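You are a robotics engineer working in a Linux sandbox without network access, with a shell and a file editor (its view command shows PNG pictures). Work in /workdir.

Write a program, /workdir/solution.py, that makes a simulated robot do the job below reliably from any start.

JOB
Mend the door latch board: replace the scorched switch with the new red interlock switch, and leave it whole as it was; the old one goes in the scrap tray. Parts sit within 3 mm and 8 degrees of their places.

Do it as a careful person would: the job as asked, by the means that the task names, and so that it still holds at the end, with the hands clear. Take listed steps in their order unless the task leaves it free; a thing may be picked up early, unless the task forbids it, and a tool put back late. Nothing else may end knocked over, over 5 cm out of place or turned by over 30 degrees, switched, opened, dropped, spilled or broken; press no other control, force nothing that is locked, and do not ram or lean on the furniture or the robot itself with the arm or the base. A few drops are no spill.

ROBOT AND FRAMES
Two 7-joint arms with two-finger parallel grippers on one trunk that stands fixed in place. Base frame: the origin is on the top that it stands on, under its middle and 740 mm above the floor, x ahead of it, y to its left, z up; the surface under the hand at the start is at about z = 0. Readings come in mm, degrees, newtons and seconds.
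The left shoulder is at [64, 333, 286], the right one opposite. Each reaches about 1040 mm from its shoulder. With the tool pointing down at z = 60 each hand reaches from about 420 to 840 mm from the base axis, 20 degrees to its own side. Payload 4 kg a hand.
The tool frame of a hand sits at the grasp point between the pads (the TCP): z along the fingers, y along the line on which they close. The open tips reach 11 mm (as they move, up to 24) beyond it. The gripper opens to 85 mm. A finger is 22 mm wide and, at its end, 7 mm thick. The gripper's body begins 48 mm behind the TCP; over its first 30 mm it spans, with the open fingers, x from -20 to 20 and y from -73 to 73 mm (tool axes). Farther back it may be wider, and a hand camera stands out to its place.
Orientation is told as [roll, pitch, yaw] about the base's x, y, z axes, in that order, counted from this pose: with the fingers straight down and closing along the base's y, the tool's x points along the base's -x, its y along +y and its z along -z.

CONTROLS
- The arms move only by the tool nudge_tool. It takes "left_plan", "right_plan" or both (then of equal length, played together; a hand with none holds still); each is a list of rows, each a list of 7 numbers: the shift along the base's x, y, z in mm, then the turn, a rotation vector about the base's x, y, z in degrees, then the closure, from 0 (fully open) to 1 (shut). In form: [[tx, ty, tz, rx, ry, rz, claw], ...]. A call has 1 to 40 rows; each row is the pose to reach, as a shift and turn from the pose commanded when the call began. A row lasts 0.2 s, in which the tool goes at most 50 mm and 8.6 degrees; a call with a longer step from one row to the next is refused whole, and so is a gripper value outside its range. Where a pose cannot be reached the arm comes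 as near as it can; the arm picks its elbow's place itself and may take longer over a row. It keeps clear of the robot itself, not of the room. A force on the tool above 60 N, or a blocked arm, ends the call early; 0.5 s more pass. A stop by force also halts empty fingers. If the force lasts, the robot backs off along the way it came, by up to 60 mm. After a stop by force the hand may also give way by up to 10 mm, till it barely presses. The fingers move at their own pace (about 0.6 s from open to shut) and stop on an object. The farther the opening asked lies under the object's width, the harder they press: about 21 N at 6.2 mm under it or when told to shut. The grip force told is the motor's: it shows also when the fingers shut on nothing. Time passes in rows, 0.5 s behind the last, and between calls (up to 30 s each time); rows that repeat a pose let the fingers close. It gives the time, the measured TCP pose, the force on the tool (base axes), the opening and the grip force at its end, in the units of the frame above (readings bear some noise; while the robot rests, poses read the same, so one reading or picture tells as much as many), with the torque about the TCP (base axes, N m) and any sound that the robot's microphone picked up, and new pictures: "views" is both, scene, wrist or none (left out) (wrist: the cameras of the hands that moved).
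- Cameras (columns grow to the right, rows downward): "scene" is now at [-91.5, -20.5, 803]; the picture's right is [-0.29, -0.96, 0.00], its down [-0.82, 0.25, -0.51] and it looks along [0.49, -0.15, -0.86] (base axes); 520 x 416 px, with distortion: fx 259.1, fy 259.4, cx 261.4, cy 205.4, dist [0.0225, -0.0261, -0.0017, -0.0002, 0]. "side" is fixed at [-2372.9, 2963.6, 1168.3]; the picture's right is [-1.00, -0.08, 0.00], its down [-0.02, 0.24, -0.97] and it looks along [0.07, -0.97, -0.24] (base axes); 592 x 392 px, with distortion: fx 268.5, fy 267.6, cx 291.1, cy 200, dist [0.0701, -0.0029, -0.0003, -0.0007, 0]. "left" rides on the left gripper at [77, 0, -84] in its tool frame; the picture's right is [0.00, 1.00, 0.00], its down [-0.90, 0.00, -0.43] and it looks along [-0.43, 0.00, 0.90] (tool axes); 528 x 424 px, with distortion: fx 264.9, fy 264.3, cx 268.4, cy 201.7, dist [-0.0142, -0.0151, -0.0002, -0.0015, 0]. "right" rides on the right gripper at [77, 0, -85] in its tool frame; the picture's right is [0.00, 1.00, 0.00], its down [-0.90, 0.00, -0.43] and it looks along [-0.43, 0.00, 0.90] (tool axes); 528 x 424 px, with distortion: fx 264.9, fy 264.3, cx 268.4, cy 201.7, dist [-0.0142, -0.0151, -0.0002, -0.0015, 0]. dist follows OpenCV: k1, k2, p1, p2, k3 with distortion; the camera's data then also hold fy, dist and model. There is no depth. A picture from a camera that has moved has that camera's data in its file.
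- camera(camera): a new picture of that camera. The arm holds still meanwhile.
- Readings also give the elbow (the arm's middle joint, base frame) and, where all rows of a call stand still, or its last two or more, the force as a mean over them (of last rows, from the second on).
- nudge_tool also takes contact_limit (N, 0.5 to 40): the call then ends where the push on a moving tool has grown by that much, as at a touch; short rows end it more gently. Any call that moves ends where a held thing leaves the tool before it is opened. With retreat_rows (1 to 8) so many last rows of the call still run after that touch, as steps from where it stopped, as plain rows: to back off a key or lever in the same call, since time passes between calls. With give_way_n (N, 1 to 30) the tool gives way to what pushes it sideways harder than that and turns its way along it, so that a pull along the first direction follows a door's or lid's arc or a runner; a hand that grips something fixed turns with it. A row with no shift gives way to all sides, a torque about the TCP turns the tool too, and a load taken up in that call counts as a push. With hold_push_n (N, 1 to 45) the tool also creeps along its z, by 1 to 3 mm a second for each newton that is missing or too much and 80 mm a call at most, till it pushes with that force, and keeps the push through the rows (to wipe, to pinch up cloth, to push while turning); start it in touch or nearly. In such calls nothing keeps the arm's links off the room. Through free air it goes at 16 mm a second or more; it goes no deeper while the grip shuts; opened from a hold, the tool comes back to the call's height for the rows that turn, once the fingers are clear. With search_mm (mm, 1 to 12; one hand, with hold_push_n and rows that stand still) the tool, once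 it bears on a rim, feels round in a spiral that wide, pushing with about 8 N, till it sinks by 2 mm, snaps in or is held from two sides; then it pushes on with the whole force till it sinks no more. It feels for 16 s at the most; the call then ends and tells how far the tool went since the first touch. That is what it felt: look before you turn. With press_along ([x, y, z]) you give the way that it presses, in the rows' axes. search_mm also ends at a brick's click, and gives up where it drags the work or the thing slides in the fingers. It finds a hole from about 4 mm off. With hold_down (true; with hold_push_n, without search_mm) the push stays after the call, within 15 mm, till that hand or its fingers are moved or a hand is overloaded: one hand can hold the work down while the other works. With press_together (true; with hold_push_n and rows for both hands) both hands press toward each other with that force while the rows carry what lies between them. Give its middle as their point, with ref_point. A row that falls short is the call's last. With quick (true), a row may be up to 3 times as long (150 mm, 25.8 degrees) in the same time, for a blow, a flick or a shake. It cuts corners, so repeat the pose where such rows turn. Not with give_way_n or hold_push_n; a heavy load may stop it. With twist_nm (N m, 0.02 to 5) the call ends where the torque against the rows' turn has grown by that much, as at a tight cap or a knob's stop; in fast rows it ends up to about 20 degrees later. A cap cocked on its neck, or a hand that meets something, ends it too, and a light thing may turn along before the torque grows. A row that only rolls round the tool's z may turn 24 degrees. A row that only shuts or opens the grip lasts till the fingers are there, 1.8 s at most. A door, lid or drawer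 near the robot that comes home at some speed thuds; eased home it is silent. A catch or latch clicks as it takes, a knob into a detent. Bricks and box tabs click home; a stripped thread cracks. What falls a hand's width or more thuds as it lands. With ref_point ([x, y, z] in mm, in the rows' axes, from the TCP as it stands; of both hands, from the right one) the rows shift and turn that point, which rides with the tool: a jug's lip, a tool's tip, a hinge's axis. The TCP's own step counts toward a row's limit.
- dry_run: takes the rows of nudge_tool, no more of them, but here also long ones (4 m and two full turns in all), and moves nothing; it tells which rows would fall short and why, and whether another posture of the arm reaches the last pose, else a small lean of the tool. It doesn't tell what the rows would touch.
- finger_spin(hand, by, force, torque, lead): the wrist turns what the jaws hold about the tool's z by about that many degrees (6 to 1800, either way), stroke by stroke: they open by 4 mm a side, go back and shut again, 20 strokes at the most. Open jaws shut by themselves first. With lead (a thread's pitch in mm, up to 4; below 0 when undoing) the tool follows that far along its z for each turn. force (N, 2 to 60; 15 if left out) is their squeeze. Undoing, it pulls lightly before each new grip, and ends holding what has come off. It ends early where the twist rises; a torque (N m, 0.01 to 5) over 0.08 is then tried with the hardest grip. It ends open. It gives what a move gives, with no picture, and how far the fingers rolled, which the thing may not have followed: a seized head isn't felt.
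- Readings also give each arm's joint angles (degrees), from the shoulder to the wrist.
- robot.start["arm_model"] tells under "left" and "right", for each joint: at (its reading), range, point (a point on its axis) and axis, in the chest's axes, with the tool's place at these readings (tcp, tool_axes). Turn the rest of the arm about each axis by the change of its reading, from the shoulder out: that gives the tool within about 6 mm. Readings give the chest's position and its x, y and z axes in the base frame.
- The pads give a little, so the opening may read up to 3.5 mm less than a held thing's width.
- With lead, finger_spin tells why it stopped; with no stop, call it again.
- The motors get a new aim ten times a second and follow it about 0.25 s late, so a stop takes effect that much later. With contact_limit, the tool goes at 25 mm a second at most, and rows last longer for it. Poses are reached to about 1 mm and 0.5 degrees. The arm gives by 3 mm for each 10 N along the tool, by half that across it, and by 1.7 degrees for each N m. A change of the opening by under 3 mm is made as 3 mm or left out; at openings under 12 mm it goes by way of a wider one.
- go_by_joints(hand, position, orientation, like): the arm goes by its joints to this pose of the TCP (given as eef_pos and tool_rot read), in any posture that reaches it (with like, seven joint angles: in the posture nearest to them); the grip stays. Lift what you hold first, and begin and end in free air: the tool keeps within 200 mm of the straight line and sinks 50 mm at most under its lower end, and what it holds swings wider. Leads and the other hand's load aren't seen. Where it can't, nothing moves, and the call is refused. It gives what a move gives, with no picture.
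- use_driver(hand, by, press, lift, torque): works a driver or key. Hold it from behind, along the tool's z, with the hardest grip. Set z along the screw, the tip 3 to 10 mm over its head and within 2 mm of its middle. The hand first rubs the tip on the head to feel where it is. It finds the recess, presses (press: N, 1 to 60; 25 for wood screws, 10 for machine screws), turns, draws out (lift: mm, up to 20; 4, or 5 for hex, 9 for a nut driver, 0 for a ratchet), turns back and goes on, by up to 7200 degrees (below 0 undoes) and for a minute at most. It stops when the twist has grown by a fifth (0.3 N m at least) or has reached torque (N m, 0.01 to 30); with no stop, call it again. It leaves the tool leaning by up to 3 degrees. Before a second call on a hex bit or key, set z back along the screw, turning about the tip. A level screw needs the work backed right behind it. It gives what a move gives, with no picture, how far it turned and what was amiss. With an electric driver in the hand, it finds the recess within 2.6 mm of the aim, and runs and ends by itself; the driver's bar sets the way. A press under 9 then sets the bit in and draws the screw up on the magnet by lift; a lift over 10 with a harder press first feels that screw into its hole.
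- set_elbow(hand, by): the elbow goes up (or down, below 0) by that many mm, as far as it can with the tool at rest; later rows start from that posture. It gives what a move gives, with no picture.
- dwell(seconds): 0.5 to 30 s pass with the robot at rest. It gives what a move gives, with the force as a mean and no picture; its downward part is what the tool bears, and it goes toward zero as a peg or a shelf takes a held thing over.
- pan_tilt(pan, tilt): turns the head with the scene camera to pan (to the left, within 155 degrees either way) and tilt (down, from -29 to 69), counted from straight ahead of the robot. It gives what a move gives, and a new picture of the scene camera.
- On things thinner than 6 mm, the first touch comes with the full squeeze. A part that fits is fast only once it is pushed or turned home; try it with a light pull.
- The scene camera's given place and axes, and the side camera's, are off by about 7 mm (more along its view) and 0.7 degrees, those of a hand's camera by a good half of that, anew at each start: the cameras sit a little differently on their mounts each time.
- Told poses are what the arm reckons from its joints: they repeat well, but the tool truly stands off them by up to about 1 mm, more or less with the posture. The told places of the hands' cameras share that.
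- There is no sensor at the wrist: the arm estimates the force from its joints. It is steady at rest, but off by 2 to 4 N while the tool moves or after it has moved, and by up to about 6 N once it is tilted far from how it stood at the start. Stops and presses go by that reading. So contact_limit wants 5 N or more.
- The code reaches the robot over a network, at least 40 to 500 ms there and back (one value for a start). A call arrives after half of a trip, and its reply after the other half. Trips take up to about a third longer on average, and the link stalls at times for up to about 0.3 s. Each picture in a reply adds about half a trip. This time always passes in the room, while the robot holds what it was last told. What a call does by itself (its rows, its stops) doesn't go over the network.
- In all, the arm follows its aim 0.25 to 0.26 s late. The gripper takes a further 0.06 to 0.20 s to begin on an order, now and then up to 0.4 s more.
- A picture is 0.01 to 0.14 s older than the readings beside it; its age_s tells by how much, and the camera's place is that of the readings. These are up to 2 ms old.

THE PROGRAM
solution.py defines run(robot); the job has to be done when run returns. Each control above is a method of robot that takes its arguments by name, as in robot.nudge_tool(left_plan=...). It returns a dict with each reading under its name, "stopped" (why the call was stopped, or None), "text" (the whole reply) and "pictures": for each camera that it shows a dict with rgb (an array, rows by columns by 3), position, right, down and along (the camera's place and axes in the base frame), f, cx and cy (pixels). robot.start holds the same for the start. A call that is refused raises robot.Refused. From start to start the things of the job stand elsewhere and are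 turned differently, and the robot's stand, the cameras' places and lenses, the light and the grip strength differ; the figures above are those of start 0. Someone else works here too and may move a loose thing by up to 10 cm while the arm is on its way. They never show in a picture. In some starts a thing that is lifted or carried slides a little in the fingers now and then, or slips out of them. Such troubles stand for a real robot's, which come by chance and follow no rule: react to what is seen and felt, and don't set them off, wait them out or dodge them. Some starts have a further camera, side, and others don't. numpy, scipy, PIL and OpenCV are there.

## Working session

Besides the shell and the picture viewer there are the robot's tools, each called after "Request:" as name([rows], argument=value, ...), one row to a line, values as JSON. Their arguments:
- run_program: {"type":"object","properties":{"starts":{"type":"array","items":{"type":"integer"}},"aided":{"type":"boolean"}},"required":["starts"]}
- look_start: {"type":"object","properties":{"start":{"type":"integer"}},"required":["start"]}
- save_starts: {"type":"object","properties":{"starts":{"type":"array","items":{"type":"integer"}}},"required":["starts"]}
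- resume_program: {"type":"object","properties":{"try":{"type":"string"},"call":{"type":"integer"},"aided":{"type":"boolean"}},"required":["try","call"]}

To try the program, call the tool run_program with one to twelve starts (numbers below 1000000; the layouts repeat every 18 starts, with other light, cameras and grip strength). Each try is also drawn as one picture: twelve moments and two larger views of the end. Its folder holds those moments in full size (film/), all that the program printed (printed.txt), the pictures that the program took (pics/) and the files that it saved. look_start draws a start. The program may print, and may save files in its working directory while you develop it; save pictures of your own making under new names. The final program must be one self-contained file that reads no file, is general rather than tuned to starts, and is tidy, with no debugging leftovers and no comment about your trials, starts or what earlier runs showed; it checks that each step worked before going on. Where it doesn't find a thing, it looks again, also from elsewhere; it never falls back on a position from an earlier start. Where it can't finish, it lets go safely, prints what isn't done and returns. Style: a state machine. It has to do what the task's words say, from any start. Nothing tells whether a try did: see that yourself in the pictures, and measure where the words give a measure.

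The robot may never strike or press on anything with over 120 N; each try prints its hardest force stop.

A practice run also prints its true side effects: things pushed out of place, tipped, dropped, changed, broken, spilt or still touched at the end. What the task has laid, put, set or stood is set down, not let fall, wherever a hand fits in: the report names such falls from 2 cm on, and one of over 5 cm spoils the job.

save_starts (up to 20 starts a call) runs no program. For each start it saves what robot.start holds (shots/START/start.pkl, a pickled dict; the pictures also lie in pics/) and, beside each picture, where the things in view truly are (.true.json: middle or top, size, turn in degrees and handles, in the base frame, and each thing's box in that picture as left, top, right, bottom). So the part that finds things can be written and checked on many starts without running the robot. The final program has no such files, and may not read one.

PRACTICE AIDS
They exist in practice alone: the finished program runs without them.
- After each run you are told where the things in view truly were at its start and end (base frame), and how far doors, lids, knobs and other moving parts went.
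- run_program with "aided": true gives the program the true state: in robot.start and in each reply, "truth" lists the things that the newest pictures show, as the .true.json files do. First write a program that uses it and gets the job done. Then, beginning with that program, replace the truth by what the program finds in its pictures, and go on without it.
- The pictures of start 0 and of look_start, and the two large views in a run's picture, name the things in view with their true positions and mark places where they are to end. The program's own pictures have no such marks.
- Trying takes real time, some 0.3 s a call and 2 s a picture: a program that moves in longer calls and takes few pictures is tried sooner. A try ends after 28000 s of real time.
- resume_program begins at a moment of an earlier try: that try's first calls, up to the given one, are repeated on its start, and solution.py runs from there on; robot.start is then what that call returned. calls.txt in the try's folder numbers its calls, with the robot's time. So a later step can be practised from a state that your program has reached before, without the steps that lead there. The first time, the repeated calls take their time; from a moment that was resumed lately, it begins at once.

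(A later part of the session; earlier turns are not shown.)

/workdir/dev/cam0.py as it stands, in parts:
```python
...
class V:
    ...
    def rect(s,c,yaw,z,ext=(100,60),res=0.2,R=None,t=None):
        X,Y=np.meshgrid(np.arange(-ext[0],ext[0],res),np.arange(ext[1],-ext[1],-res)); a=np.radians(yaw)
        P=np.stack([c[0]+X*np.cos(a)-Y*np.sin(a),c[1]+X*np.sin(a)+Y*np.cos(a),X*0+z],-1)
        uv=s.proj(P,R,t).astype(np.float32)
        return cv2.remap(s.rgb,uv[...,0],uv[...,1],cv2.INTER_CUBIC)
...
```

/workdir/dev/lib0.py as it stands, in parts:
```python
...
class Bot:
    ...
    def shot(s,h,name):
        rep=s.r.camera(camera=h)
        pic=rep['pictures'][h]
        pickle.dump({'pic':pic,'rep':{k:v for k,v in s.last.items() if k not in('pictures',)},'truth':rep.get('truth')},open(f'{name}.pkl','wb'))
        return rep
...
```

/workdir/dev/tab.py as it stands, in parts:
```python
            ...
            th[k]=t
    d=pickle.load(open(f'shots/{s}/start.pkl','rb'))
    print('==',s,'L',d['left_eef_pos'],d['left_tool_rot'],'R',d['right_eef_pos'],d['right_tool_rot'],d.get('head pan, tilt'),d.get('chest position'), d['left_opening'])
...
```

View /workdir/view/a.png

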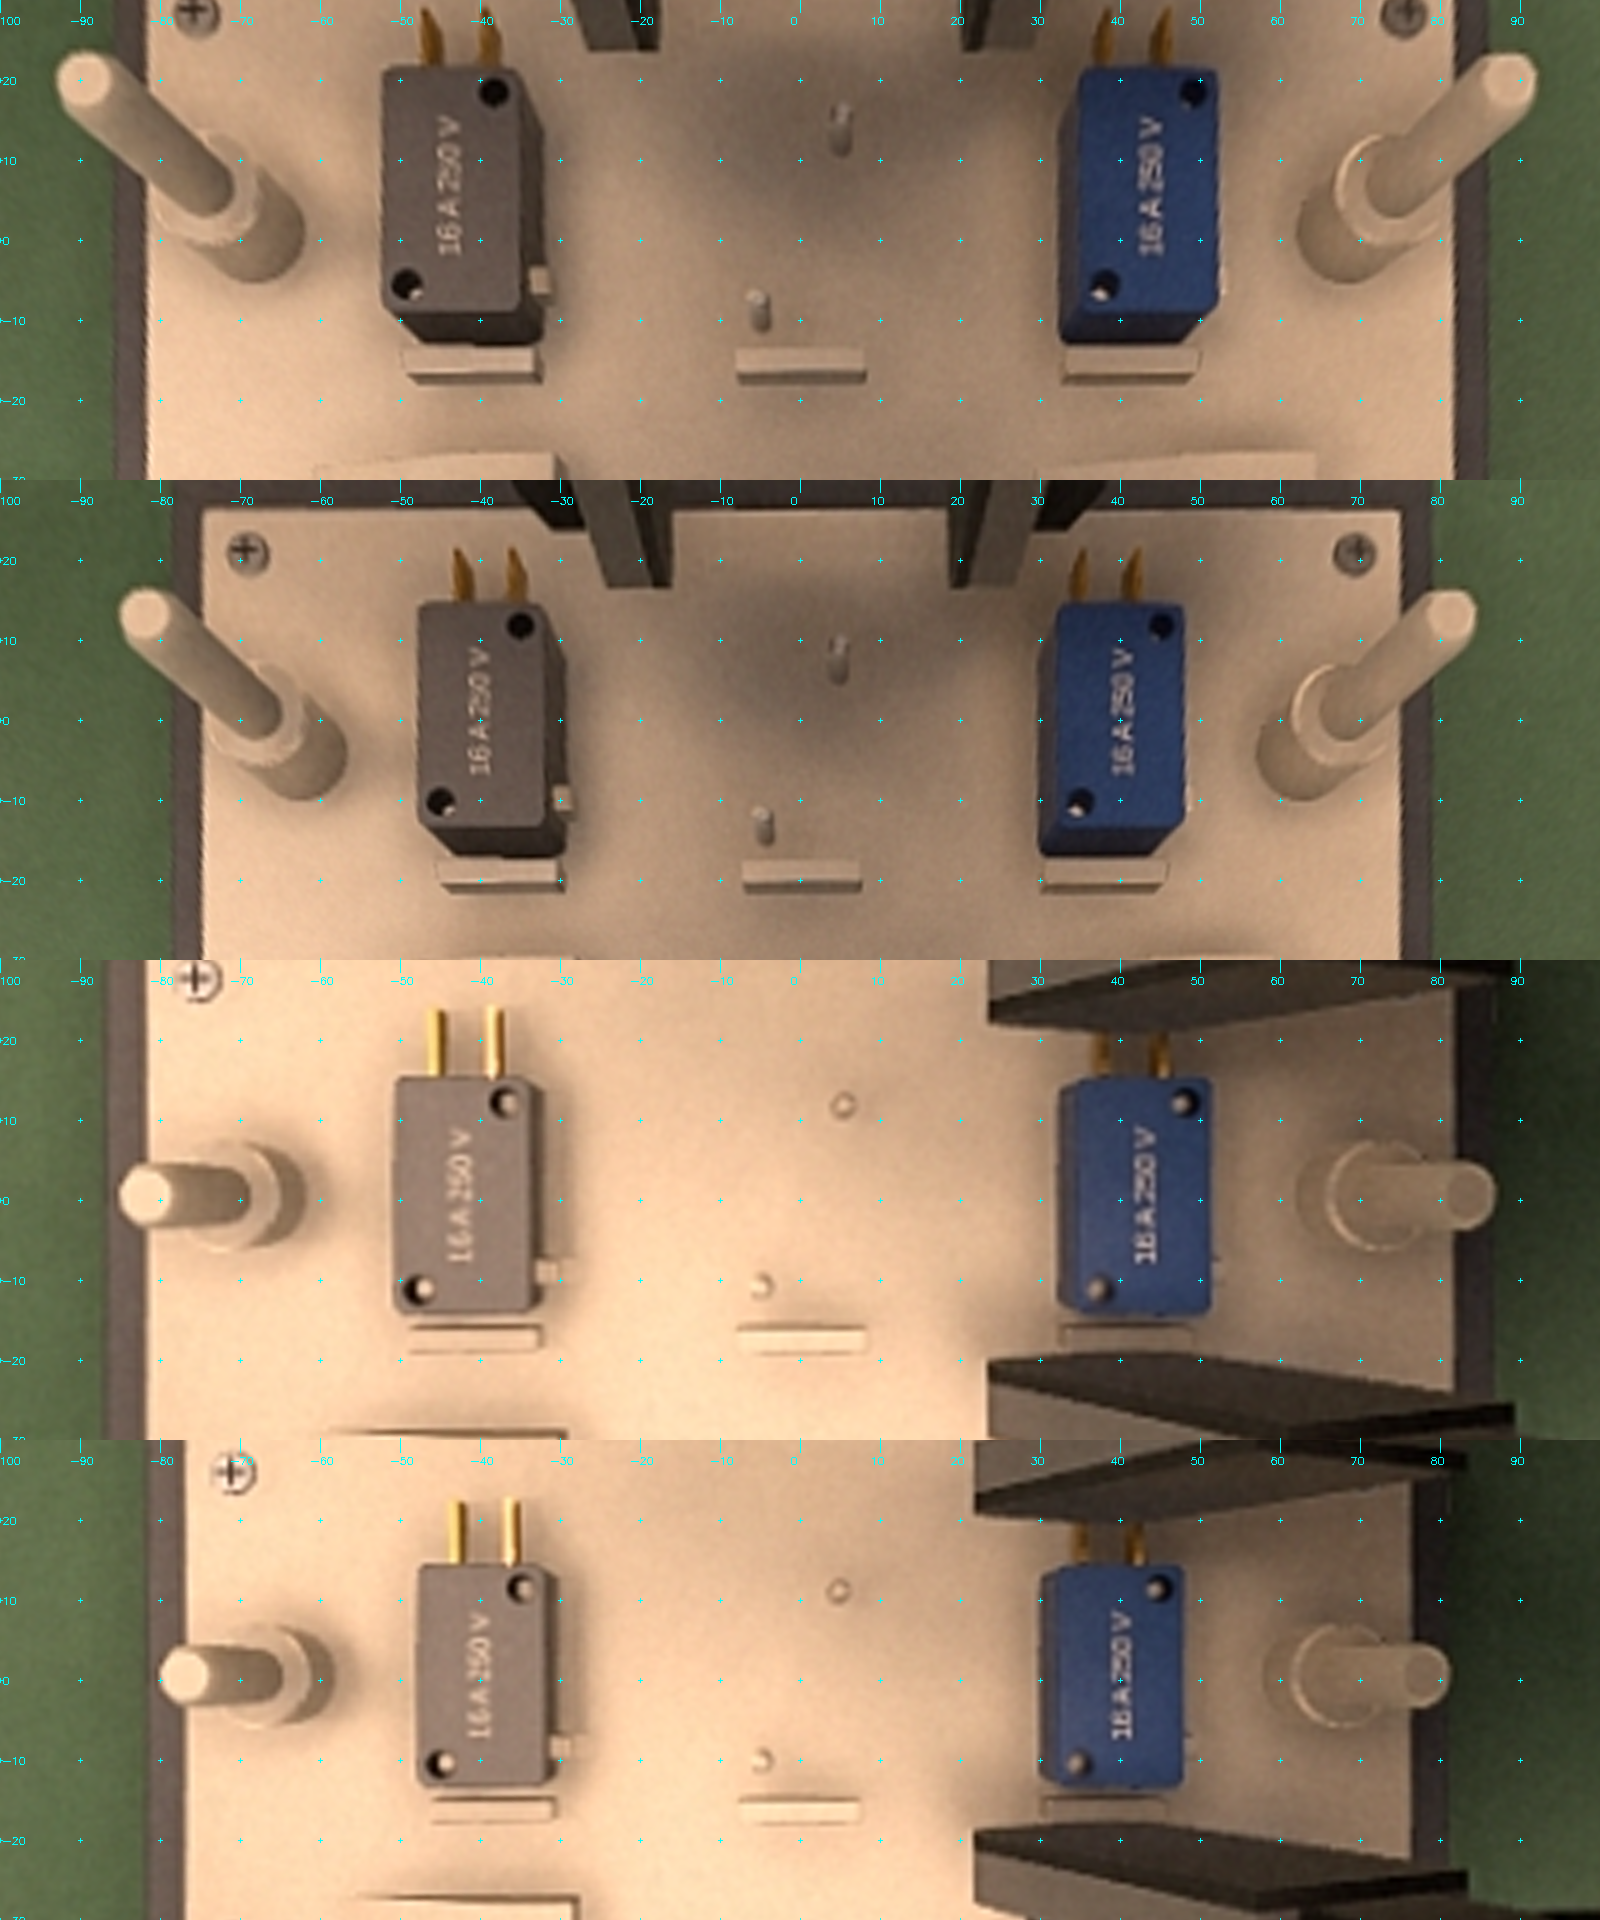

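```bash
cd /workdir && cat > dev/t3.py <<'E'
import sys; sys.path.insert(0,'dev')
from cam0 import *
ims=[]
for s in (0,4,7,6,9,13,3,1):
    d=pickle.load(open(f'shots/{s}/start.pkl','rb')); pickle.dump({'pic':d['pictures']['scene']},open('/tmp/x.pkl','wb'))
    v=V('/tmp/x.pkl'); im=v.rect((200,0),-90,0,(1000,700),4)
    for x in range(-400,901,200):
        for y in range(-800,801,200):
            cv2.drawMarker(im,(int((1000-y)/4),int((900-x)/4)),(0,255,255) if (x,y)!=(0,0) else (255,0,0),0,5)
    for y in(330,-330): cv2.circle(im,(int((1000-y)/4),int((900-60)/4)),int(250/4),(255,255,0))
    cv2.putText(im,str(s),(5,20),0,.7,(255,255,0),2); ims.append(im)
cv2.imwrite('view/a.png',np.vstack([np.hstack(ims[i:i+3]) for i in(0,3)]+[np.hstack(ims[6:8]+[ims[0]*0])])[:,:,::-1])
E
python3 dev/t3.py
```

```text
(no output)
```

View /workdir/view/a.png

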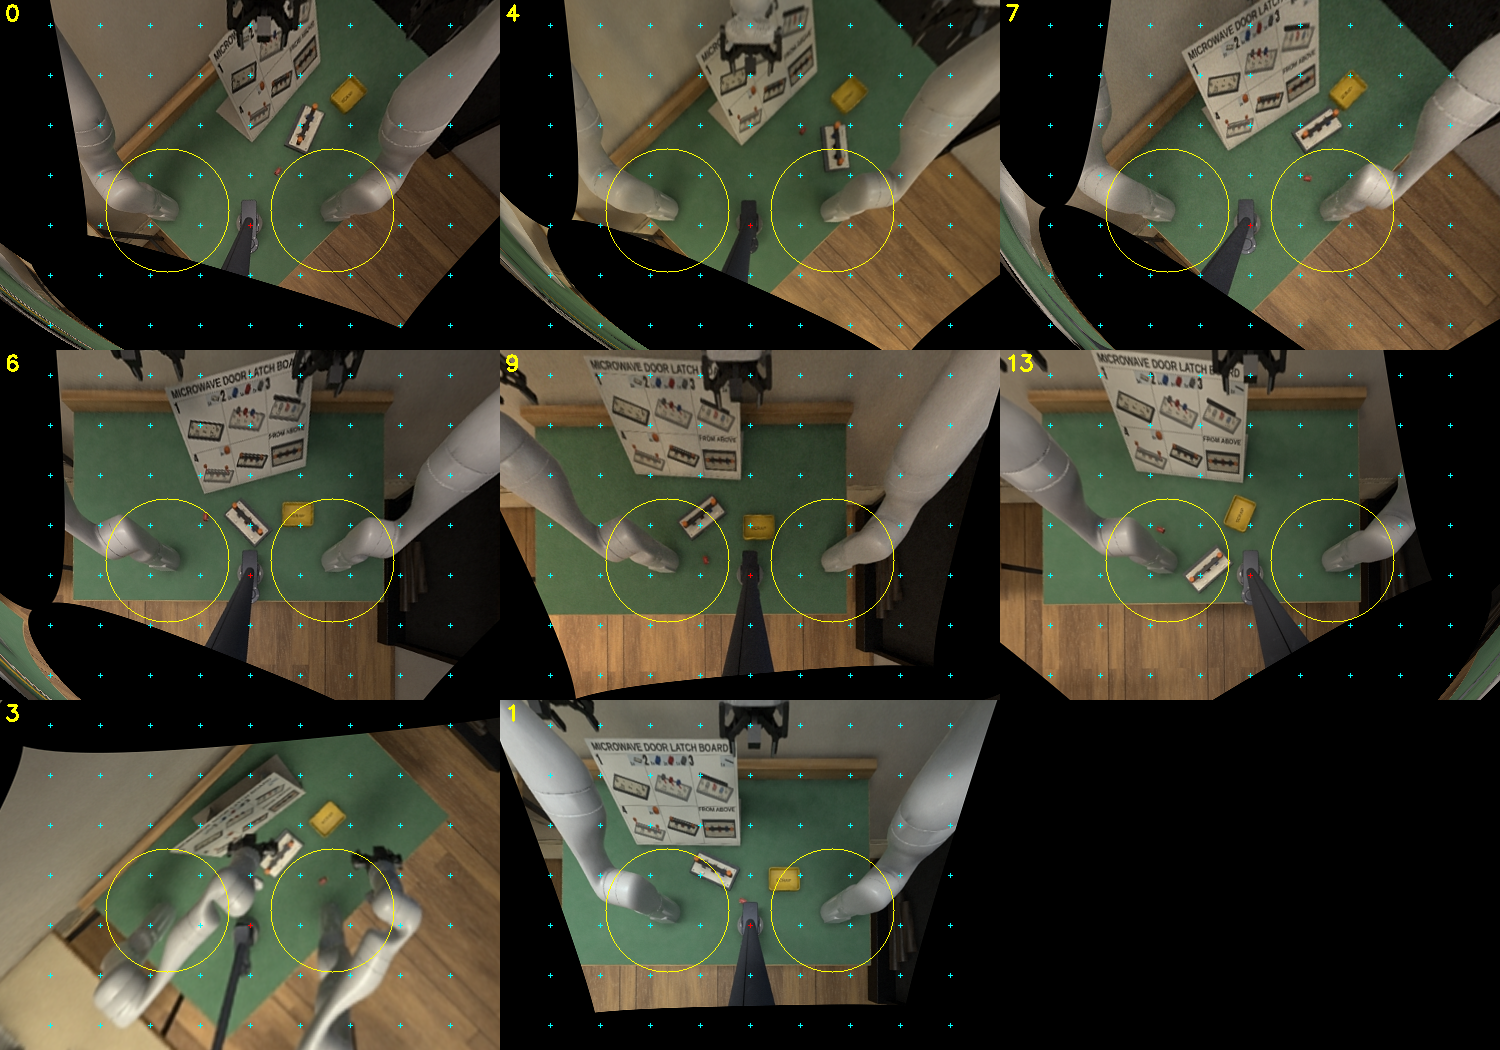

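```bash
cd /workdir && mkdir -p src && cat > src/a_geometry.py <<'E'
"""Mends the microwave door latch board.

The two retainer caps and the keeper bar are taken off and laid aside, the scorched
switch goes into the scrap tray, the red switch goes onto its pins, and bar and caps
are put back. Everything is found with the hand cameras. One arm works at a time while
the other stands folded over its base. Lengths are in mm, angles in degrees.
"""
import itertools
from dataclasses import dataclass
from enum import Enum, auto
from functools import cached_property

import cv2
import numpy as np
from scipy.optimize import least_squares
from scipy.spatial.transform import Rotation


class Trouble(Exception):
    """A step did not work; the job looks at things afresh and goes on from there."""


# --------------------------------------------------------------------------- geometry

UP = np.array([0.0, 0.0, 1.0])
FINGERS_DOWN = np.diag([-1.0, 1.0, -1.0])


def wrap(angle):
    return (angle + 180.0) % 360.0 - 180.0


def turn(vector):
    return Rotation.from_rotvec(vector, degrees=True).as_matrix()


def turn_vector(matrix):
    return Rotation.from_matrix(matrix).as_rotvec(degrees=True)


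def heading(angle):
    return np.array([np.cos(np.radians(angle)), np.sin(np.radians(angle)), 0.0])


def bearing(vector):
    return np.degrees(np.arctan2(vector[1], vector[0]))


def flat_distance(a, b):
    return np.linalg.norm((np.asarray(a) - b)[..., :2], axis=-1)


class Pose:
    """A place p and axes R. Yaw is about the vertical, tilt about the pose's own y."""

    def __init__(self, p=(0.0, 0.0, 0.0), R=None):
        self.p = np.array(p, float)
        self.R = np.eye(3) if R is None else R

    @classmethod
    def of_thing(cls, p, yaw=0.0, tilt=0.0):
        return cls(p, turn([0, 0, yaw]) @ turn([0, tilt, 0]))

    @classmethod
    def of_tool(cls, p, yaw, tilt=0.0):
        return cls(p, cls.of_thing(p, yaw, tilt).R @ FINGERS_DOWN)

    def __matmul__(self, other):
        return Pose(self.apply(other.p), self.R @ other.R)

    def apply(self, points):
        return np.asarray(points, float) @ self.R.T + self.p

    def local(self, points):
        return (np.asarray(points, float) - self.p) @ self.R

    def inverse(self):
        return Pose(-self.p @ self.R, self.R.T)

    def shifted(self, shift):
        return Pose(self.p + shift, self.R)

    def at_height(self, z):
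        return Pose([self.p[0], self.p[1], z], self.R)

    @property
    def yaw(self):
        return bearing(self.R[:, 1]) - 90.0

    @property
    def tilt(self):
        return np.degrees(np.arctan(-self.R[2, 0] / self.R[2, 2]))


E
cat > src/d_arm.py <<'E'
# ------------------------------------------------------------------------------- arms

FULL_OPENING = 85.3
TIP_REACH = 24.4            # nearly shut fingertips beyond the TCP
PAD_HALF_WIDTH = 11.0
UPPER_ARM, FOREARM, HAND = 420.8, 314.3, 309.5
HAND_BALLS = np.array([     # the hand's envelope in its tool frame: x, y, z, radius
    [0, 0, -310, 50], [0, 0, -260, 50], [0, 0, -210, 50], [0, 0, -165, 50], [0, 0, -120, 48],
    [0, 0, -75, 42], [0, 35, -45, 27], [0, -35, -45, 27], [0, 15, 3, 20], [0, -15, 3, 20],
    [67, 0, -90, 30]], float)
MAST_BALLS = np.array([[0, 0, 25, 52], [0, 0, 75, 40], [5, 0, 120, 42], [-55, 0, 125, 45],
                       [-91, -10, 800, 75]]
                      + [[-10 - 0.1 * z, 0, z, 28] for z in range(160, 760, 40)], float)
HIGH = 400.0                # a TCP height that clears everything on the table
INWARD = 35.0               # an arm folds and unfolds turned this far toward the middle
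FOLDED = (-25.0, 40.0, 20.0)        # shoulder, elbow and wrist angles
HALF_FOLDED = (-12.0, 62.0, 58.0)
UNFOLDED = (0.0, 85.0, 95.0)


def gap_between(balls, others):
    distance = np.linalg.norm(balls[:, None, :3] - others[None, :, :3], axis=2)
    return (distance - balls[:, None, 3] - others[None, :, 3]).min()


def balls_along(start, end, radius, count):
    return np.c_[np.linspace(start, end, count), np.full(count, float(radius))]


class Linkage:
    """The kinematics of one arm."""

    def __init__(self, start, side):
        model = start["arm_model"][side]
        chest = Pose(start["chest position"], np.array(start["chest axes"]).T)
        self.at = np.array(model["at"])
        self.limits = np.array(model["range"])
        self.points = chest.apply(model["point"])
        self.axes = np.array(model["axis"]) @ chest.R.T
        self.axes /= np.linalg.norm(self.axes, axis=1, keepdims=True)
        tool_axes = Rotation.from_matrix(np.array(model["tool_axes"]).T).as_matrix()
        self.tool = chest @ Pose(model["tcp"], tool_axes)
        self.shoulder = np.r_[self.points[0, :2], self.points[1, 2]]

    def forward(self, joints):
        """The tool's pose, and each joint's point and axis."""
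        turns = turn(self.axes * (np.asarray(joints) - self.at)[:, None])
        link, points, axes = Pose(), [], []
        for point, axis, rotation in zip(self.points, self.axes, turns):
            points.append(link.apply(point))
            axes.append(link.R @ axis)
            link = link @ Pose(point - rotation @ point, rotation)
        return link @ self.tool, np.array(points), np.array(axes)

    def upright(self, azimuth, bends, roll=0.0):
        """The posture that lies in the vertical plane at this azimuth."""
        shoulder, elbow, wrist = bends
        return np.array([azimuth * self.axes[0, 2], shoulder, 0, elbow, 0, wrist, roll])

    def inverse(self, pose, swing):
        """Joint angles for a tool pose, elbow up and swung aside by `swing`; or None."""
        span = pose.apply([0, 0, -HAND]) - self.shoulder
        length = np.linalg.norm(span)
        cosine = (length ** 2 - UPPER_ARM ** 2 - FOREARM ** 2) / (2 * UPPER_ARM * FOREARM)
        if not -0.85 < cosine < 1.0:
            return None
        elbow = np.arccos(cosine)
        shoulder = (np.arccos(span[2] / length)
                    - np.arctan2(FOREARM * np.sin(elbow), UPPER_ARM + FOREARM * cosine))
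        joints = self.upright(bearing(span), np.degrees([shoulder, elbow, np.pi - shoulder - elbow]),
                              wrap(pose.yaw - bearing(span) - 180.0))
        for _ in range(20):
            joints[2] += np.clip(swing - joints[2], -12.5, 12.5)
            tool, points, axes = self.forward(joints)
            error = np.r_[pose.p - tool.p, 300 * np.radians(turn_vector(pose.R @ tool.R.T))]
            if np.abs(error).max() < 1.0 and joints[2] == swing:
                return wrap(joints)
            jacobian = np.vstack([np.cross(axes, tool.p - points).T, 300 * axes.T])
            jacobian[:, 2] = 0.0
            step = np.degrees(np.linalg.solve(jacobian.T @ jacobian + 30 * np.eye(7),
                                              jacobian.T @ error))
            joints += step / max(1.0, np.abs(step).max() / 25.0)
        return None

    def column_balls(self):
        return balls_along(self.shoulder * [1, 1, 0], self.shoulder, 58, 7)

    def link_balls(self, joints):
        points = self.forward(joints)[1]
        return np.vstack([balls_along(self.shoulder, points[3], 55, 9),
                          balls_along(points[3], points[5], 48, 7)])


class Arm:
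    """One arm: finds postures and ways that keep clear, and moves along them."""

    def __init__(self, robot, side, room):
        self.robot, self.side, self.room = robot, side, room
        self.reading = dict(robot.start)
        self.linkage = Linkage(robot.start, side)
        self.inward = -INWARD * np.sign(self.linkage.shoulder[1])
        other = Linkage(robot.start, "right" if side == "left" else "left")
        self.fixed_balls = np.vstack([MAST_BALLS, other.column_balls(),
                                      other.link_balls(other.upright(-self.inward, FOLDED))])
        self.aim = self.pose            # the commanded pose, as far as it is known
        self.claw = 0.0
        self.load = None                # the part in the fingers
        self.folded = False
        self.mount = Pose()             # how the camera sits off its told place
        self.calibrated = False

    # readings

    def read(self, name):
        return self.reading[f"{self.side}_{name}"]

    @property
    def pose(self):
        rotation = Rotation.from_euler("xyz", self.read("tool_rot"), degrees=True)
        return Pose(self.read("eef_pos"), rotation.as_matrix() @ FINGERS_DOWN)

    @property
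    def joints(self):
        return np.array(self.read("joint angles"))

    @property
    def opening(self):
        return self.read("opening")

    def look(self):
        picture = self.robot.camera(camera=self.side)["pictures"][self.side]
        return View(picture, self.pose, self.opening, self.mount)

    # planning

    def hand_clearance(self, pose):
        balls = np.c_[pose.apply(HAND_BALLS[:, :3]), HAND_BALLS[:, 3]]
        return min(gap_between(balls, self.fixed_balls),
                   gap_between(balls, self.linkage.column_balls()),
                   self.room.clearance(balls))

    def posture(self, pose):
        """The strain of the easiest posture for a pose, and its joints; (inf, None) if none."""
        best = (np.inf, None)
        hand_gap = self.hand_clearance(pose)
        if hand_gap < 3:
            return best
        for swing in (0.0, 25.0, -25.0, 50.0, -50.0):
            if best[0] < abs(swing) / 50.0 + 0.3:
                break
            joints = self.linkage.inverse(pose, swing)
            if joints is None:
                continue
            slack = np.minimum(joints - self.linkage.limits[:, 0], self.linkage.limits[:, 1] - joints)
            gap = min(hand_gap, gap_between(self.linkage.link_balls(joints), self.fixed_balls))
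            if gap < 3 or np.any(slack < [10, 10, 10, 2, 10, 5, 15]) or joints[3] < 14:
                continue
            strain = (abs(swing) / 50.0 + max(0, 35 - gap) / 10.0 + max(0, 55 - slack[6]) / 20.0
                      + max(0, joints[3] - 136) / 3.0 + max(0, 35 - joints[3]) / 10.0
                      + max(0, 18 - abs(joints[5])) / 9.0)
            if strain < best[0]:
                best = (strain, joints)
        return best

    def polar(self, pose, roll_near):
        """A pose as azimuth and radius from the shoulder, height, wrist roll and tilt."""
        offset = pose.p - self.linkage.shoulder
        roll = roll_near + wrap(pose.yaw - bearing(offset) - 180.0 - roll_near)
        return np.array([bearing(offset), np.hypot(*offset[:2]), pose.p[2], roll, pose.tilt])

    def from_polar(self, polar):
        azimuth, radius, z, roll, tilt = polar
        p = self.linkage.shoulder * [1, 1, 0] + radius * heading(azimuth) + z * UP
        return Pose.of_tool(p, roll + azimuth + 180.0, tilt)

    def sweep(self, start, end):
        """The poses of a move that is straight in polar terms, one to a row."""
        change = np.abs(end - start)
        length = np.linalg.norm([np.radians(change[0]) * max(start[1], end[1]), *change[1:3]])
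        angle = np.hypot(end[0] + end[3] - start[0] - start[3], change[4])
        rows = int(max(length / 40.0, angle / 7.5)) + 1
        return [self.from_polar(polar) for polar in np.linspace(start, end, rows + 1)[1:]]

    def route(self, start, end):
        """The poses of a way that keeps the hand clear, going round by one point if it must."""
        ends = min(self.hand_clearance(self.from_polar(polar)) for polar in (start, end))
        wanted = min(15.0, ends - 3.0)
        detours = [np.array([azimuth, radius, z, roll, 0.0]) for azimuth, radius, z, roll in
                   itertools.product(np.linspace(start[0], end[0], 3) + [[-12], [0], [12]] if False else
                                     np.add.outer(np.linspace(start[0], end[0], 3), [-12, 0, 12]).ravel(),
                                     (270, 350, 430, 510, 590), max(start[2], end[2]) + np.array([0, 120, 240]),
                                     np.linspace(start[3], end[3], 3))]
        weights = np.array([7.0, 1.0, 1.0, 1.0, 1.0])
        detours.sort(key=lambda via: np.linalg.norm((via - start) * weights)
                     + np.linalg.norm((via - end) * weights))
        for via in [None] + detours:
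            if via is None:
                poses = self.sweep(start, end)
            elif self.posture(self.from_polar(via))[1] is not None:
                poses = self.sweep(start, via) + self.sweep(via, end)
            else:
                continue
            if all(self.hand_clearance(pose) >= wanted for pose in poses):
                return poses
        raise Trouble(f"the {self.side} hand finds no clear way")

    # moving

    def run_rows(self, poses, **options):
        rows = [[*(pose.p - self.aim.p), *turn_vector(pose.R @ self.aim.R.T), self.claw]
                for pose in poses]
        reply = self.robot.nudge_tool(**{f"{self.side}_plan": np.array(rows).tolist()}, **options)
        self.reading.update(reply)
        reached = self.pose
        if reply["stopped"] or not self.is_at(poses[-1]):
            self.aim = reached
        else:
            self.aim = poses[-1]
        self.check_load()
        return reply

    def check_load(self):
        if self.load and self.opening < self.load.shape.grip - 5:
            part, self.load = self.load, None
            part.slipped_out(self.pose)
            raise Trouble(f"the {part.name} slipped out of the fingers")

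    def is_at(self, pose):
        reached = self.pose
        return (np.linalg.norm(reached.p - pose.p) < 4.0
                and np.linalg.norm(turn_vector(reached.R @ pose.R.T)) < 2.0)

    def straight(self, goal, step=35.0, **options):
        """A short straight move in rows of `step` mm."""
        shift, rotation = goal.p - self.aim.p, turn_vector(goal.R @ self.aim.R.T)
        rows = int(max(np.linalg.norm(shift) / step, np.linalg.norm(rotation) / 7.5)) + 1
        poses = [Pose(self.aim.p + part * shift, turn(part * rotation) @ self.aim.R)
                 for part in np.linspace(0, 1, min(rows, 40) + 1)[1:]]
        return self.run_rows(poses, **options)

    def rise_to(self, z, step=35.0):
        if self.aim.p[2] < z - 1.0:
            self.straight(self.aim.at_height(z), step)

    def settle_at(self, goal):
        """Goes to a near pose and takes out what the arm is left short of it."""
        self.straight(goal)
        for _ in range(3):
            error = goal.p - self.pose.p
            twist = turn_vector(goal.R @ self.pose.R.T)[2]
            if np.hypot(*error[:2]) < 0.4 and abs(twist) < 0.3:
                break
            self.straight(Pose(self.aim.p + 0.7 * error, turn(0.7 * twist * UP) @ self.aim.R))

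    def by_joints(self, joints, pose=None):
        pose = pose or self.linkage.forward(joints)[0]
        orientation = Rotation.from_matrix(pose.R @ FINGERS_DOWN).as_euler("xyz", degrees=True)
        self.reading.update(self.robot.go_by_joints(
            hand=self.side, position=pose.p.tolist(), orientation=orientation.tolist(),
            like=joints.tolist()))
        self.aim = self.pose
        self.check_load()

    def travel(self, goal):
        """Goes through free air to a pose, and ends in about the posture planned for it."""
        joints = self.posture(goal)[1]
        if joints is None:
            raise Trouble(f"the {self.side} hand cannot reach {goal.p.round()}")
        poses = self.route(self.polar(self.aim, self.joints[6]), self.polar(goal, joints[6]))
        for first in range(0, len(poses), 20):
            leg = poses[first:first + 20]
            self.run_rows(leg)
            if not self.is_at(leg[-1]):
                self.catch_up(leg)
        elbow = self.linkage.forward(joints)[1][3]
        if (np.linalg.norm(self.read("elbow") - elbow) > 110
                or abs(self.joints[6] - joints[6]) > 40):
            self.by_joints(joints, goal)

    def catch_up(self, leg):
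        """Finishes by the joints a leg on which the arm's own choice of posture got stuck."""
        if np.linalg.norm(self.read("contact_force")) > 15:
            raise Trouble(f"the {self.side} hand met something on its way")
        joints = self.posture(leg[-1])[1]
        if joints is None:
            raise Trouble(f"the {self.side} arm got stuck on its way")
        self.by_joints(joints, leg[-1])

    def set_opening(self, width):
        claw = float(np.clip(1.0 - width / FULL_OPENING, 0.0, 1.0))
        if claw != self.claw:
            self.claw = claw
            self.run_rows([self.aim] * 4)

    def fold(self):
        """Lifts the hand clear and folds the arm up over its base."""
        if self.folded:
            return
        azimuth = self.polar(self.pose, 0.0)[0]
        if azimuth / self.inward > 1.0:
            azimuth = self.inward
        self.travel(self.from_polar([azimuth, 310.0, HIGH, np.clip(self.joints[6], -90, 90), 0.0]))
        self.by_joints(self.linkage.upright(azimuth, HALF_FOLDED, self.joints[6]))
        self.by_joints(self.linkage.upright(self.inward, FOLDED, self.joints[6]))
        self.folded = True

    def unfold(self):
        if self.folded:
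            for bends in (HALF_FOLDED, UNFOLDED):
                self.by_joints(self.linkage.upright(self.inward, bends, self.joints[6]))
            self.folded = False


E
sed -i 's/np.linspace(start\[0\], end\[0\], 3) + \[\[-12\], \[0\], \[12\]\] if False else//' src/d_arm.py
cat > dev/tail_survey.py <<'E'
import pickle,time
class View:
    def __init__(s,picture,tool,opening,mount): s.d=dict(pic=picture,tool=(tool.p,tool.R),opening=opening)
class Room:
    def clearance(s,b): return 999
def run(robot):
    arms=[Arm(robot,s,Room()) for s in('left','right')]
    mid=(arms[0].pose.p+arms[1].pose.p)/2
    for a in arms: a.rise_to(HIGH)
    arms.sort(key=lambda a:abs(a.pose.p[1])); a,o=arms
    o.fold(); print('folded',o.side,o.joints,o.reading['time'])
    st=np.r_[0.65*mid[:2],HIGH]; az=bearing(st-a.linkage.shoulder); out=[]
    for roll in sorted((-135,-45,45,135),reverse=bool(a.joints[6]>0)):
        t=time.process_time(); a.travel(Pose.of_tool(st,az+180+roll)); print(a.side,st,roll,a.joints,a.reading['time'],time.process_time()-t)
        out.append(a.look().d)
    pickle.dump(out,open('survey.pkl','wb'))
E
cat src/a_geometry.py src/d_arm.py dev/tail_survey.py > solution.py
```

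```text
(no output)
```

Request:
run_program(starts=[0,13])

```text
start 0: the program ran to its end; ended at 105 s after 22 calls; force stops 0; side effects: none; picture: runs/009_start0/film.png
truly, at the start (base frame, mm): latch board middle [377.0, -217.0, 24.0], turned -24.0 degrees; grey monitor switch middle [344.0, -198.0, 24.0], turned -24.0 degrees; red interlock switch middle [213.0, -115.0, 5.0], turned -129.0 degrees; blue sensing switch middle [417.0, -230.0, 24.0], turned -24.0 degrees; keeper bar middle [377.0, -217.0, 34.0], turned -24.0 degrees; retainer cap middle [315.0, -190.0, 47.0], turned -24.0 degrees; retainer cap middle [439.0, -245.0, 47.0], turned -24.0 degrees; scorched switch middle [380.0, -214.0, 24.0], turned -24.0 degrees; scrap top [511.0, -387.0, 4.0], turned -45.0 degrees; leaflet middle [551.0, -71.0, 133.0], turned -40.0 degrees; scrap tray middle [511.0, -387.0, 12.0], turned -45.0 degrees
truly, at the end (base frame, mm): latch board middle [377.0, -217.0, 24.0], turned -24.0 degrees; grey monitor switch middle [344.0, -198.0, 24.0], turned -24.0 degrees; red interlock switch middle [213.0, -115.0, 5.0], turned -129.0 degrees; blue sensing switch middle [417.0, -230.0, 24.0], turned -24.0 degrees; keeper bar middle [377.0, -217.0, 34.0], turned -24.0 degrees; retainer cap middle [315.0, -190.0, 47.0], turned -24.0 degrees; retainer cap middle [439.0, -245.0, 47.0], turned -24.0 degrees; scorched switch middle [380.0, -214.0, 24.0], turned -24.0 degrees; scrap top [511.0, -387.0, 4.0], turned -45.0 degrees; leaflet middle [551.0, -71.0, 133.0], turned -40.0 degrees
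folded right [ 33.5 -25.    0.6  40.1  -4.1  19.9 -97.7] 12.0
left [ 255.645  -152.0675  400.    ] 135 [  67.4   30.2   -1.    48.7    0.7  101.  -135.1] 56.2 0.024148331999999995
left [ 255.645  -152.0675  400.    ] 45 [ 78.4  30.8  23.3  49.  -11.8 102.1 -37.5] 77.2 0.01462205900000002
left [ 255.645  -152.0675  400.    ] -45 [ 70.3  29.8   5.3  49.4  -2.5 100.6  46.8] 80.5 0.006325458000000006
left [ 255.645  -152.0675  400.    ] -135 [ 66.8  30.4  -2.2  48.5   1.1 101.3 134.2] 105.3 0.01498880800000002

start 13: the program ran to its end; ended at 66 s after 18 calls; force stops 0; side effects: none; picture: runs/009_start13/film.png
truly, at the start (base frame, mm): latch board middle [28.0, 164.0, 24.0], turned -49.0 degrees; red interlock switch middle [187.0, 351.0, 5.0], turned -26.0 degrees; keeper bar middle [28.0, 164.0, 34.0], turned -49.0 degrees; retainer cap middle [-17.0, 215.0, 47.0], turned -49.0 degrees; retainer cap middle [72.0, 112.0, 47.0], turned -49.0 degrees; scrap top [238.0, 36.0, 4.0], turned -23.0 degrees; leaflet middle [487.0, 220.0, 133.0], turned -97.0 degrees; scrap tray middle [238.0, 36.0, 12.0], turned -23.0 degrees
truly, at the end (base frame, mm): latch board middle [28.0, 164.0, 24.0], turned -49.0 degrees; grey monitor switch middle [6.0, 196.0, 24.0], turned -49.0 degrees; red interlock switch middle [187.0, 351.0, 5.0], turned -26.0 degrees; blue sensing switch middle [58.0, 135.0, 24.0], turned -49.0 degrees; keeper bar middle [28.0, 164.0, 34.0], turned -49.0 degrees; retainer cap middle [-17.0, 215.0, 47.0], turned -49.0 degrees; retainer cap middle [72.0, 112.0, 47.0], turned -49.0 degrees; scorched switch middle [32.0, 166.0, 24.0], turned -49.0 degrees; scrap top [238.0, 36.0, 4.0], turned -23.0 degrees; leaflet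 middle [487.0, 220.0, 133.0], turned -97.0 degrees; scrap tray middle [238.0, 36.0, 12.0], turned -23.0 degrees
folded left [ 35.3 -25.1  -0.2  40.    1.2  20.2  88. ] 52.0
right [261.7875 170.69   400.    ] 135 [ 65.7  34.4  -6.3  41.8   3.9 104.2 133.1] 54.0 0.005238986000000001
right [261.7875 170.69   400.    ] 45 [ 72.4  34.   11.1  42.4  -6.2 104.2  48.3] 57.8 0.006262557999999974
right [261.7875 170.69   400.    ] -45 [ 78.9  34.8  28.4  43.1 -16.3 105.  -36.2] 61.8 0.0068122489999999924
right [261.7875 170.69   400.    ] -135 [  85.4   36.5   45.9   44.3  -26.4  106.5 -121.1] 65.5 0.005963457000000005
```

```bash
cd /workdir && ls -la . src dev runs && cat src/a_geometry.py
```

```text
.:
total 56
drwxr-xr-x  9 agent agent  4096 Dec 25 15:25 .
drwxr-xr-x 22 root  root   4096 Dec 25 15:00 ..
drwxr-xr-x  2 agent agent  4096 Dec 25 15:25 dev
drwxr-xr-x  2 agent agent  4096 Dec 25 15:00 pics
drwxr-xr-x 11 agent agent  4096 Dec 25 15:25 runs
drwxr-xr-x 20 agent agent  4096 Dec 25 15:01 shots
-rw-r--r--  1 agent agent 17944 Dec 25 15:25 solution.py
drwxr-xr-x  2 agent agent  4096 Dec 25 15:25 src
drwxr-xr-x  3 agent agent  4096 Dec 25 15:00 start0
drwxr-xr-x  2 agent agent  4096 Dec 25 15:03 view

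dev:
total 52
drwxr-xr-x 2 agent agent 4096 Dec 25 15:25 .
drwxr-xr-x 9 agent agent 4096 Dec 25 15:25 ..
-rw-r--r-- 1 agent agent 1622 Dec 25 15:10 cam0.py
-rw-r--r-- 1 agent agent 1691 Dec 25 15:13 kin0.py
-rw-r--r-- 1 agent agent 1947 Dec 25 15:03 lib0.py
-rw-r--r-- 1 agent agent  453 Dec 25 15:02 mont.py
-rw-r--r-- 1 agent agent  844 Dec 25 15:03 show.py
-rw-r--r-- 1 agent agent  221 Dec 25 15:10 t1.py
-rw-r--r-- 1 agent agent 3841 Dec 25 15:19 t2.py
-rw-r--r-- 1 agent agent  741 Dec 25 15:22 t3.py
-rw-r--r-- 1 agent agent  820 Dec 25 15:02 tab.py
-rw-r--r-- 1 agent agent  817 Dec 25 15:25 tail_survey.py
-rw-r--r-- 1 agent agent  936 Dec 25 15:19 x0.npy

runs:
total 44
drwxr-xr-x 11 agent agent 4096 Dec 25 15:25 .
drwxr-xr-x  9 agent agent 4096 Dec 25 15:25 ..
drwxr-xr-x  4 agent agent 4096 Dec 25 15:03 002_start0
drwxr-xr-x  4 agent agent 4096 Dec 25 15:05 003_start0
drwxr-xr-x  4 agent agent 4096 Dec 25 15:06 004_start0
drwxr-xr-x  4 agent agent 4096 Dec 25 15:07 005_start0
drwxr-xr-x  4 agent agent 4096 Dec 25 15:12 006_start0
drwxr-xr-x  4 agent agent 4096 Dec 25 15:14 007_start13
drwxr-xr-x  4 agent agent 4096 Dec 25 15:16 008_start13
drwxr-xr-x  4 agent agent 4096 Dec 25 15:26 009_start0
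drwxr-xr-x  4 agent agent 4096 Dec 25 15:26 009_start13

src:
total 28
drwxr-xr-x 2 agent agent  4096 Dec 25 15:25 .
drwxr-xr-x 9 agent agent  4096 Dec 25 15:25 ..
-rw-r--r-- 1 agent agent  2578 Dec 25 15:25 a_geometry.py
-rw-r--r-- 1 agent agent 14549 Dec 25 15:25 d_arm.py
"""Mends the microwave door latch board.

The two retainer caps and the keeper bar are taken off and laid aside, the scorched
switch goes into the scrap tray, the red switch goes onto its pins, and bar and caps
are put back. Everything is found with the hand cameras. One arm works at a time while
the other stands folded over its base. Lengths are in mm, angles in degrees.
"""
import itertools
from dataclasses import dataclass
from enum import Enum, auto
from functools import cached_property

import cv2
import numpy as np
from scipy.optimize import least_squares
from scipy.spatial.transform import Rotation


class Trouble(Exception):
    """A step did not work; the job looks at things afresh and goes on from there."""


# --------------------------------------------------------------------------- geometry

UP = np.array([0.0, 0.0, 1.0])
FINGERS_DOWN = np.diag([-1.0, 1.0, -1.0])


def wrap(angle):
    return (angle + 180.0) % 360.0 - 180.0


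def turn(vector):
    return Rotation.from_rotvec(vector, degrees=True).as_matrix()


def turn_vector(matrix):
    return Rotation.from_matrix(matrix).as_rotvec(degrees=True)


def heading(angle):
    return np.array([np.cos(np.radians(angle)), np.sin(np.radians(angle)), 0.0])


def bearing(vector):
    return np.degrees(np.arctan2(vector[1], vector[0]))


def flat_distance(a, b):
    return np.linalg.norm((np.asarray(a) - b)[..., :2], axis=-1)


class Pose:
    """A place p and axes R. Yaw is about the vertical, tilt about the pose's own y."""

    def __init__(self, p=(0.0, 0.0, 0.0), R=None):
        self.p = np.array(p, float)
        self.R = np.eye(3) if R is None else R

    @classmethod
    def of_thing(cls, p, yaw=0.0, tilt=0.0):
        return cls(p, turn([0, 0, yaw]) @ turn([0, tilt, 0]))

    @classmethod
    def of_tool(cls, p, yaw, tilt=0.0):
        return cls(p, cls.of_thing(p, yaw, tilt).R @ FINGERS_DOWN)

    def __matmul__(self, other):
        return Pose(self.apply(other.p), self.R @ other.R)

    def apply(self, points):
        return np.asarray(points, float) @ self.R.T + self.p

    def local(self, points):
        return (np.asarray(points, float) - self.p) @ self.R

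    def inverse(self):
        return Pose(-self.p @ self.R, self.R.T)

    def shifted(self, shift):
        return Pose(self.p + shift, self.R)

    def at_height(self, z):
        return Pose([self.p[0], self.p[1], z], self.R)

    @property
    def yaw(self):
        return bearing(self.R[:, 1]) - 90.0

    @property
    def tilt(self):
        return np.degrees(np.arctan(-self.R[2, 0] / self.R[2, 2]))
```

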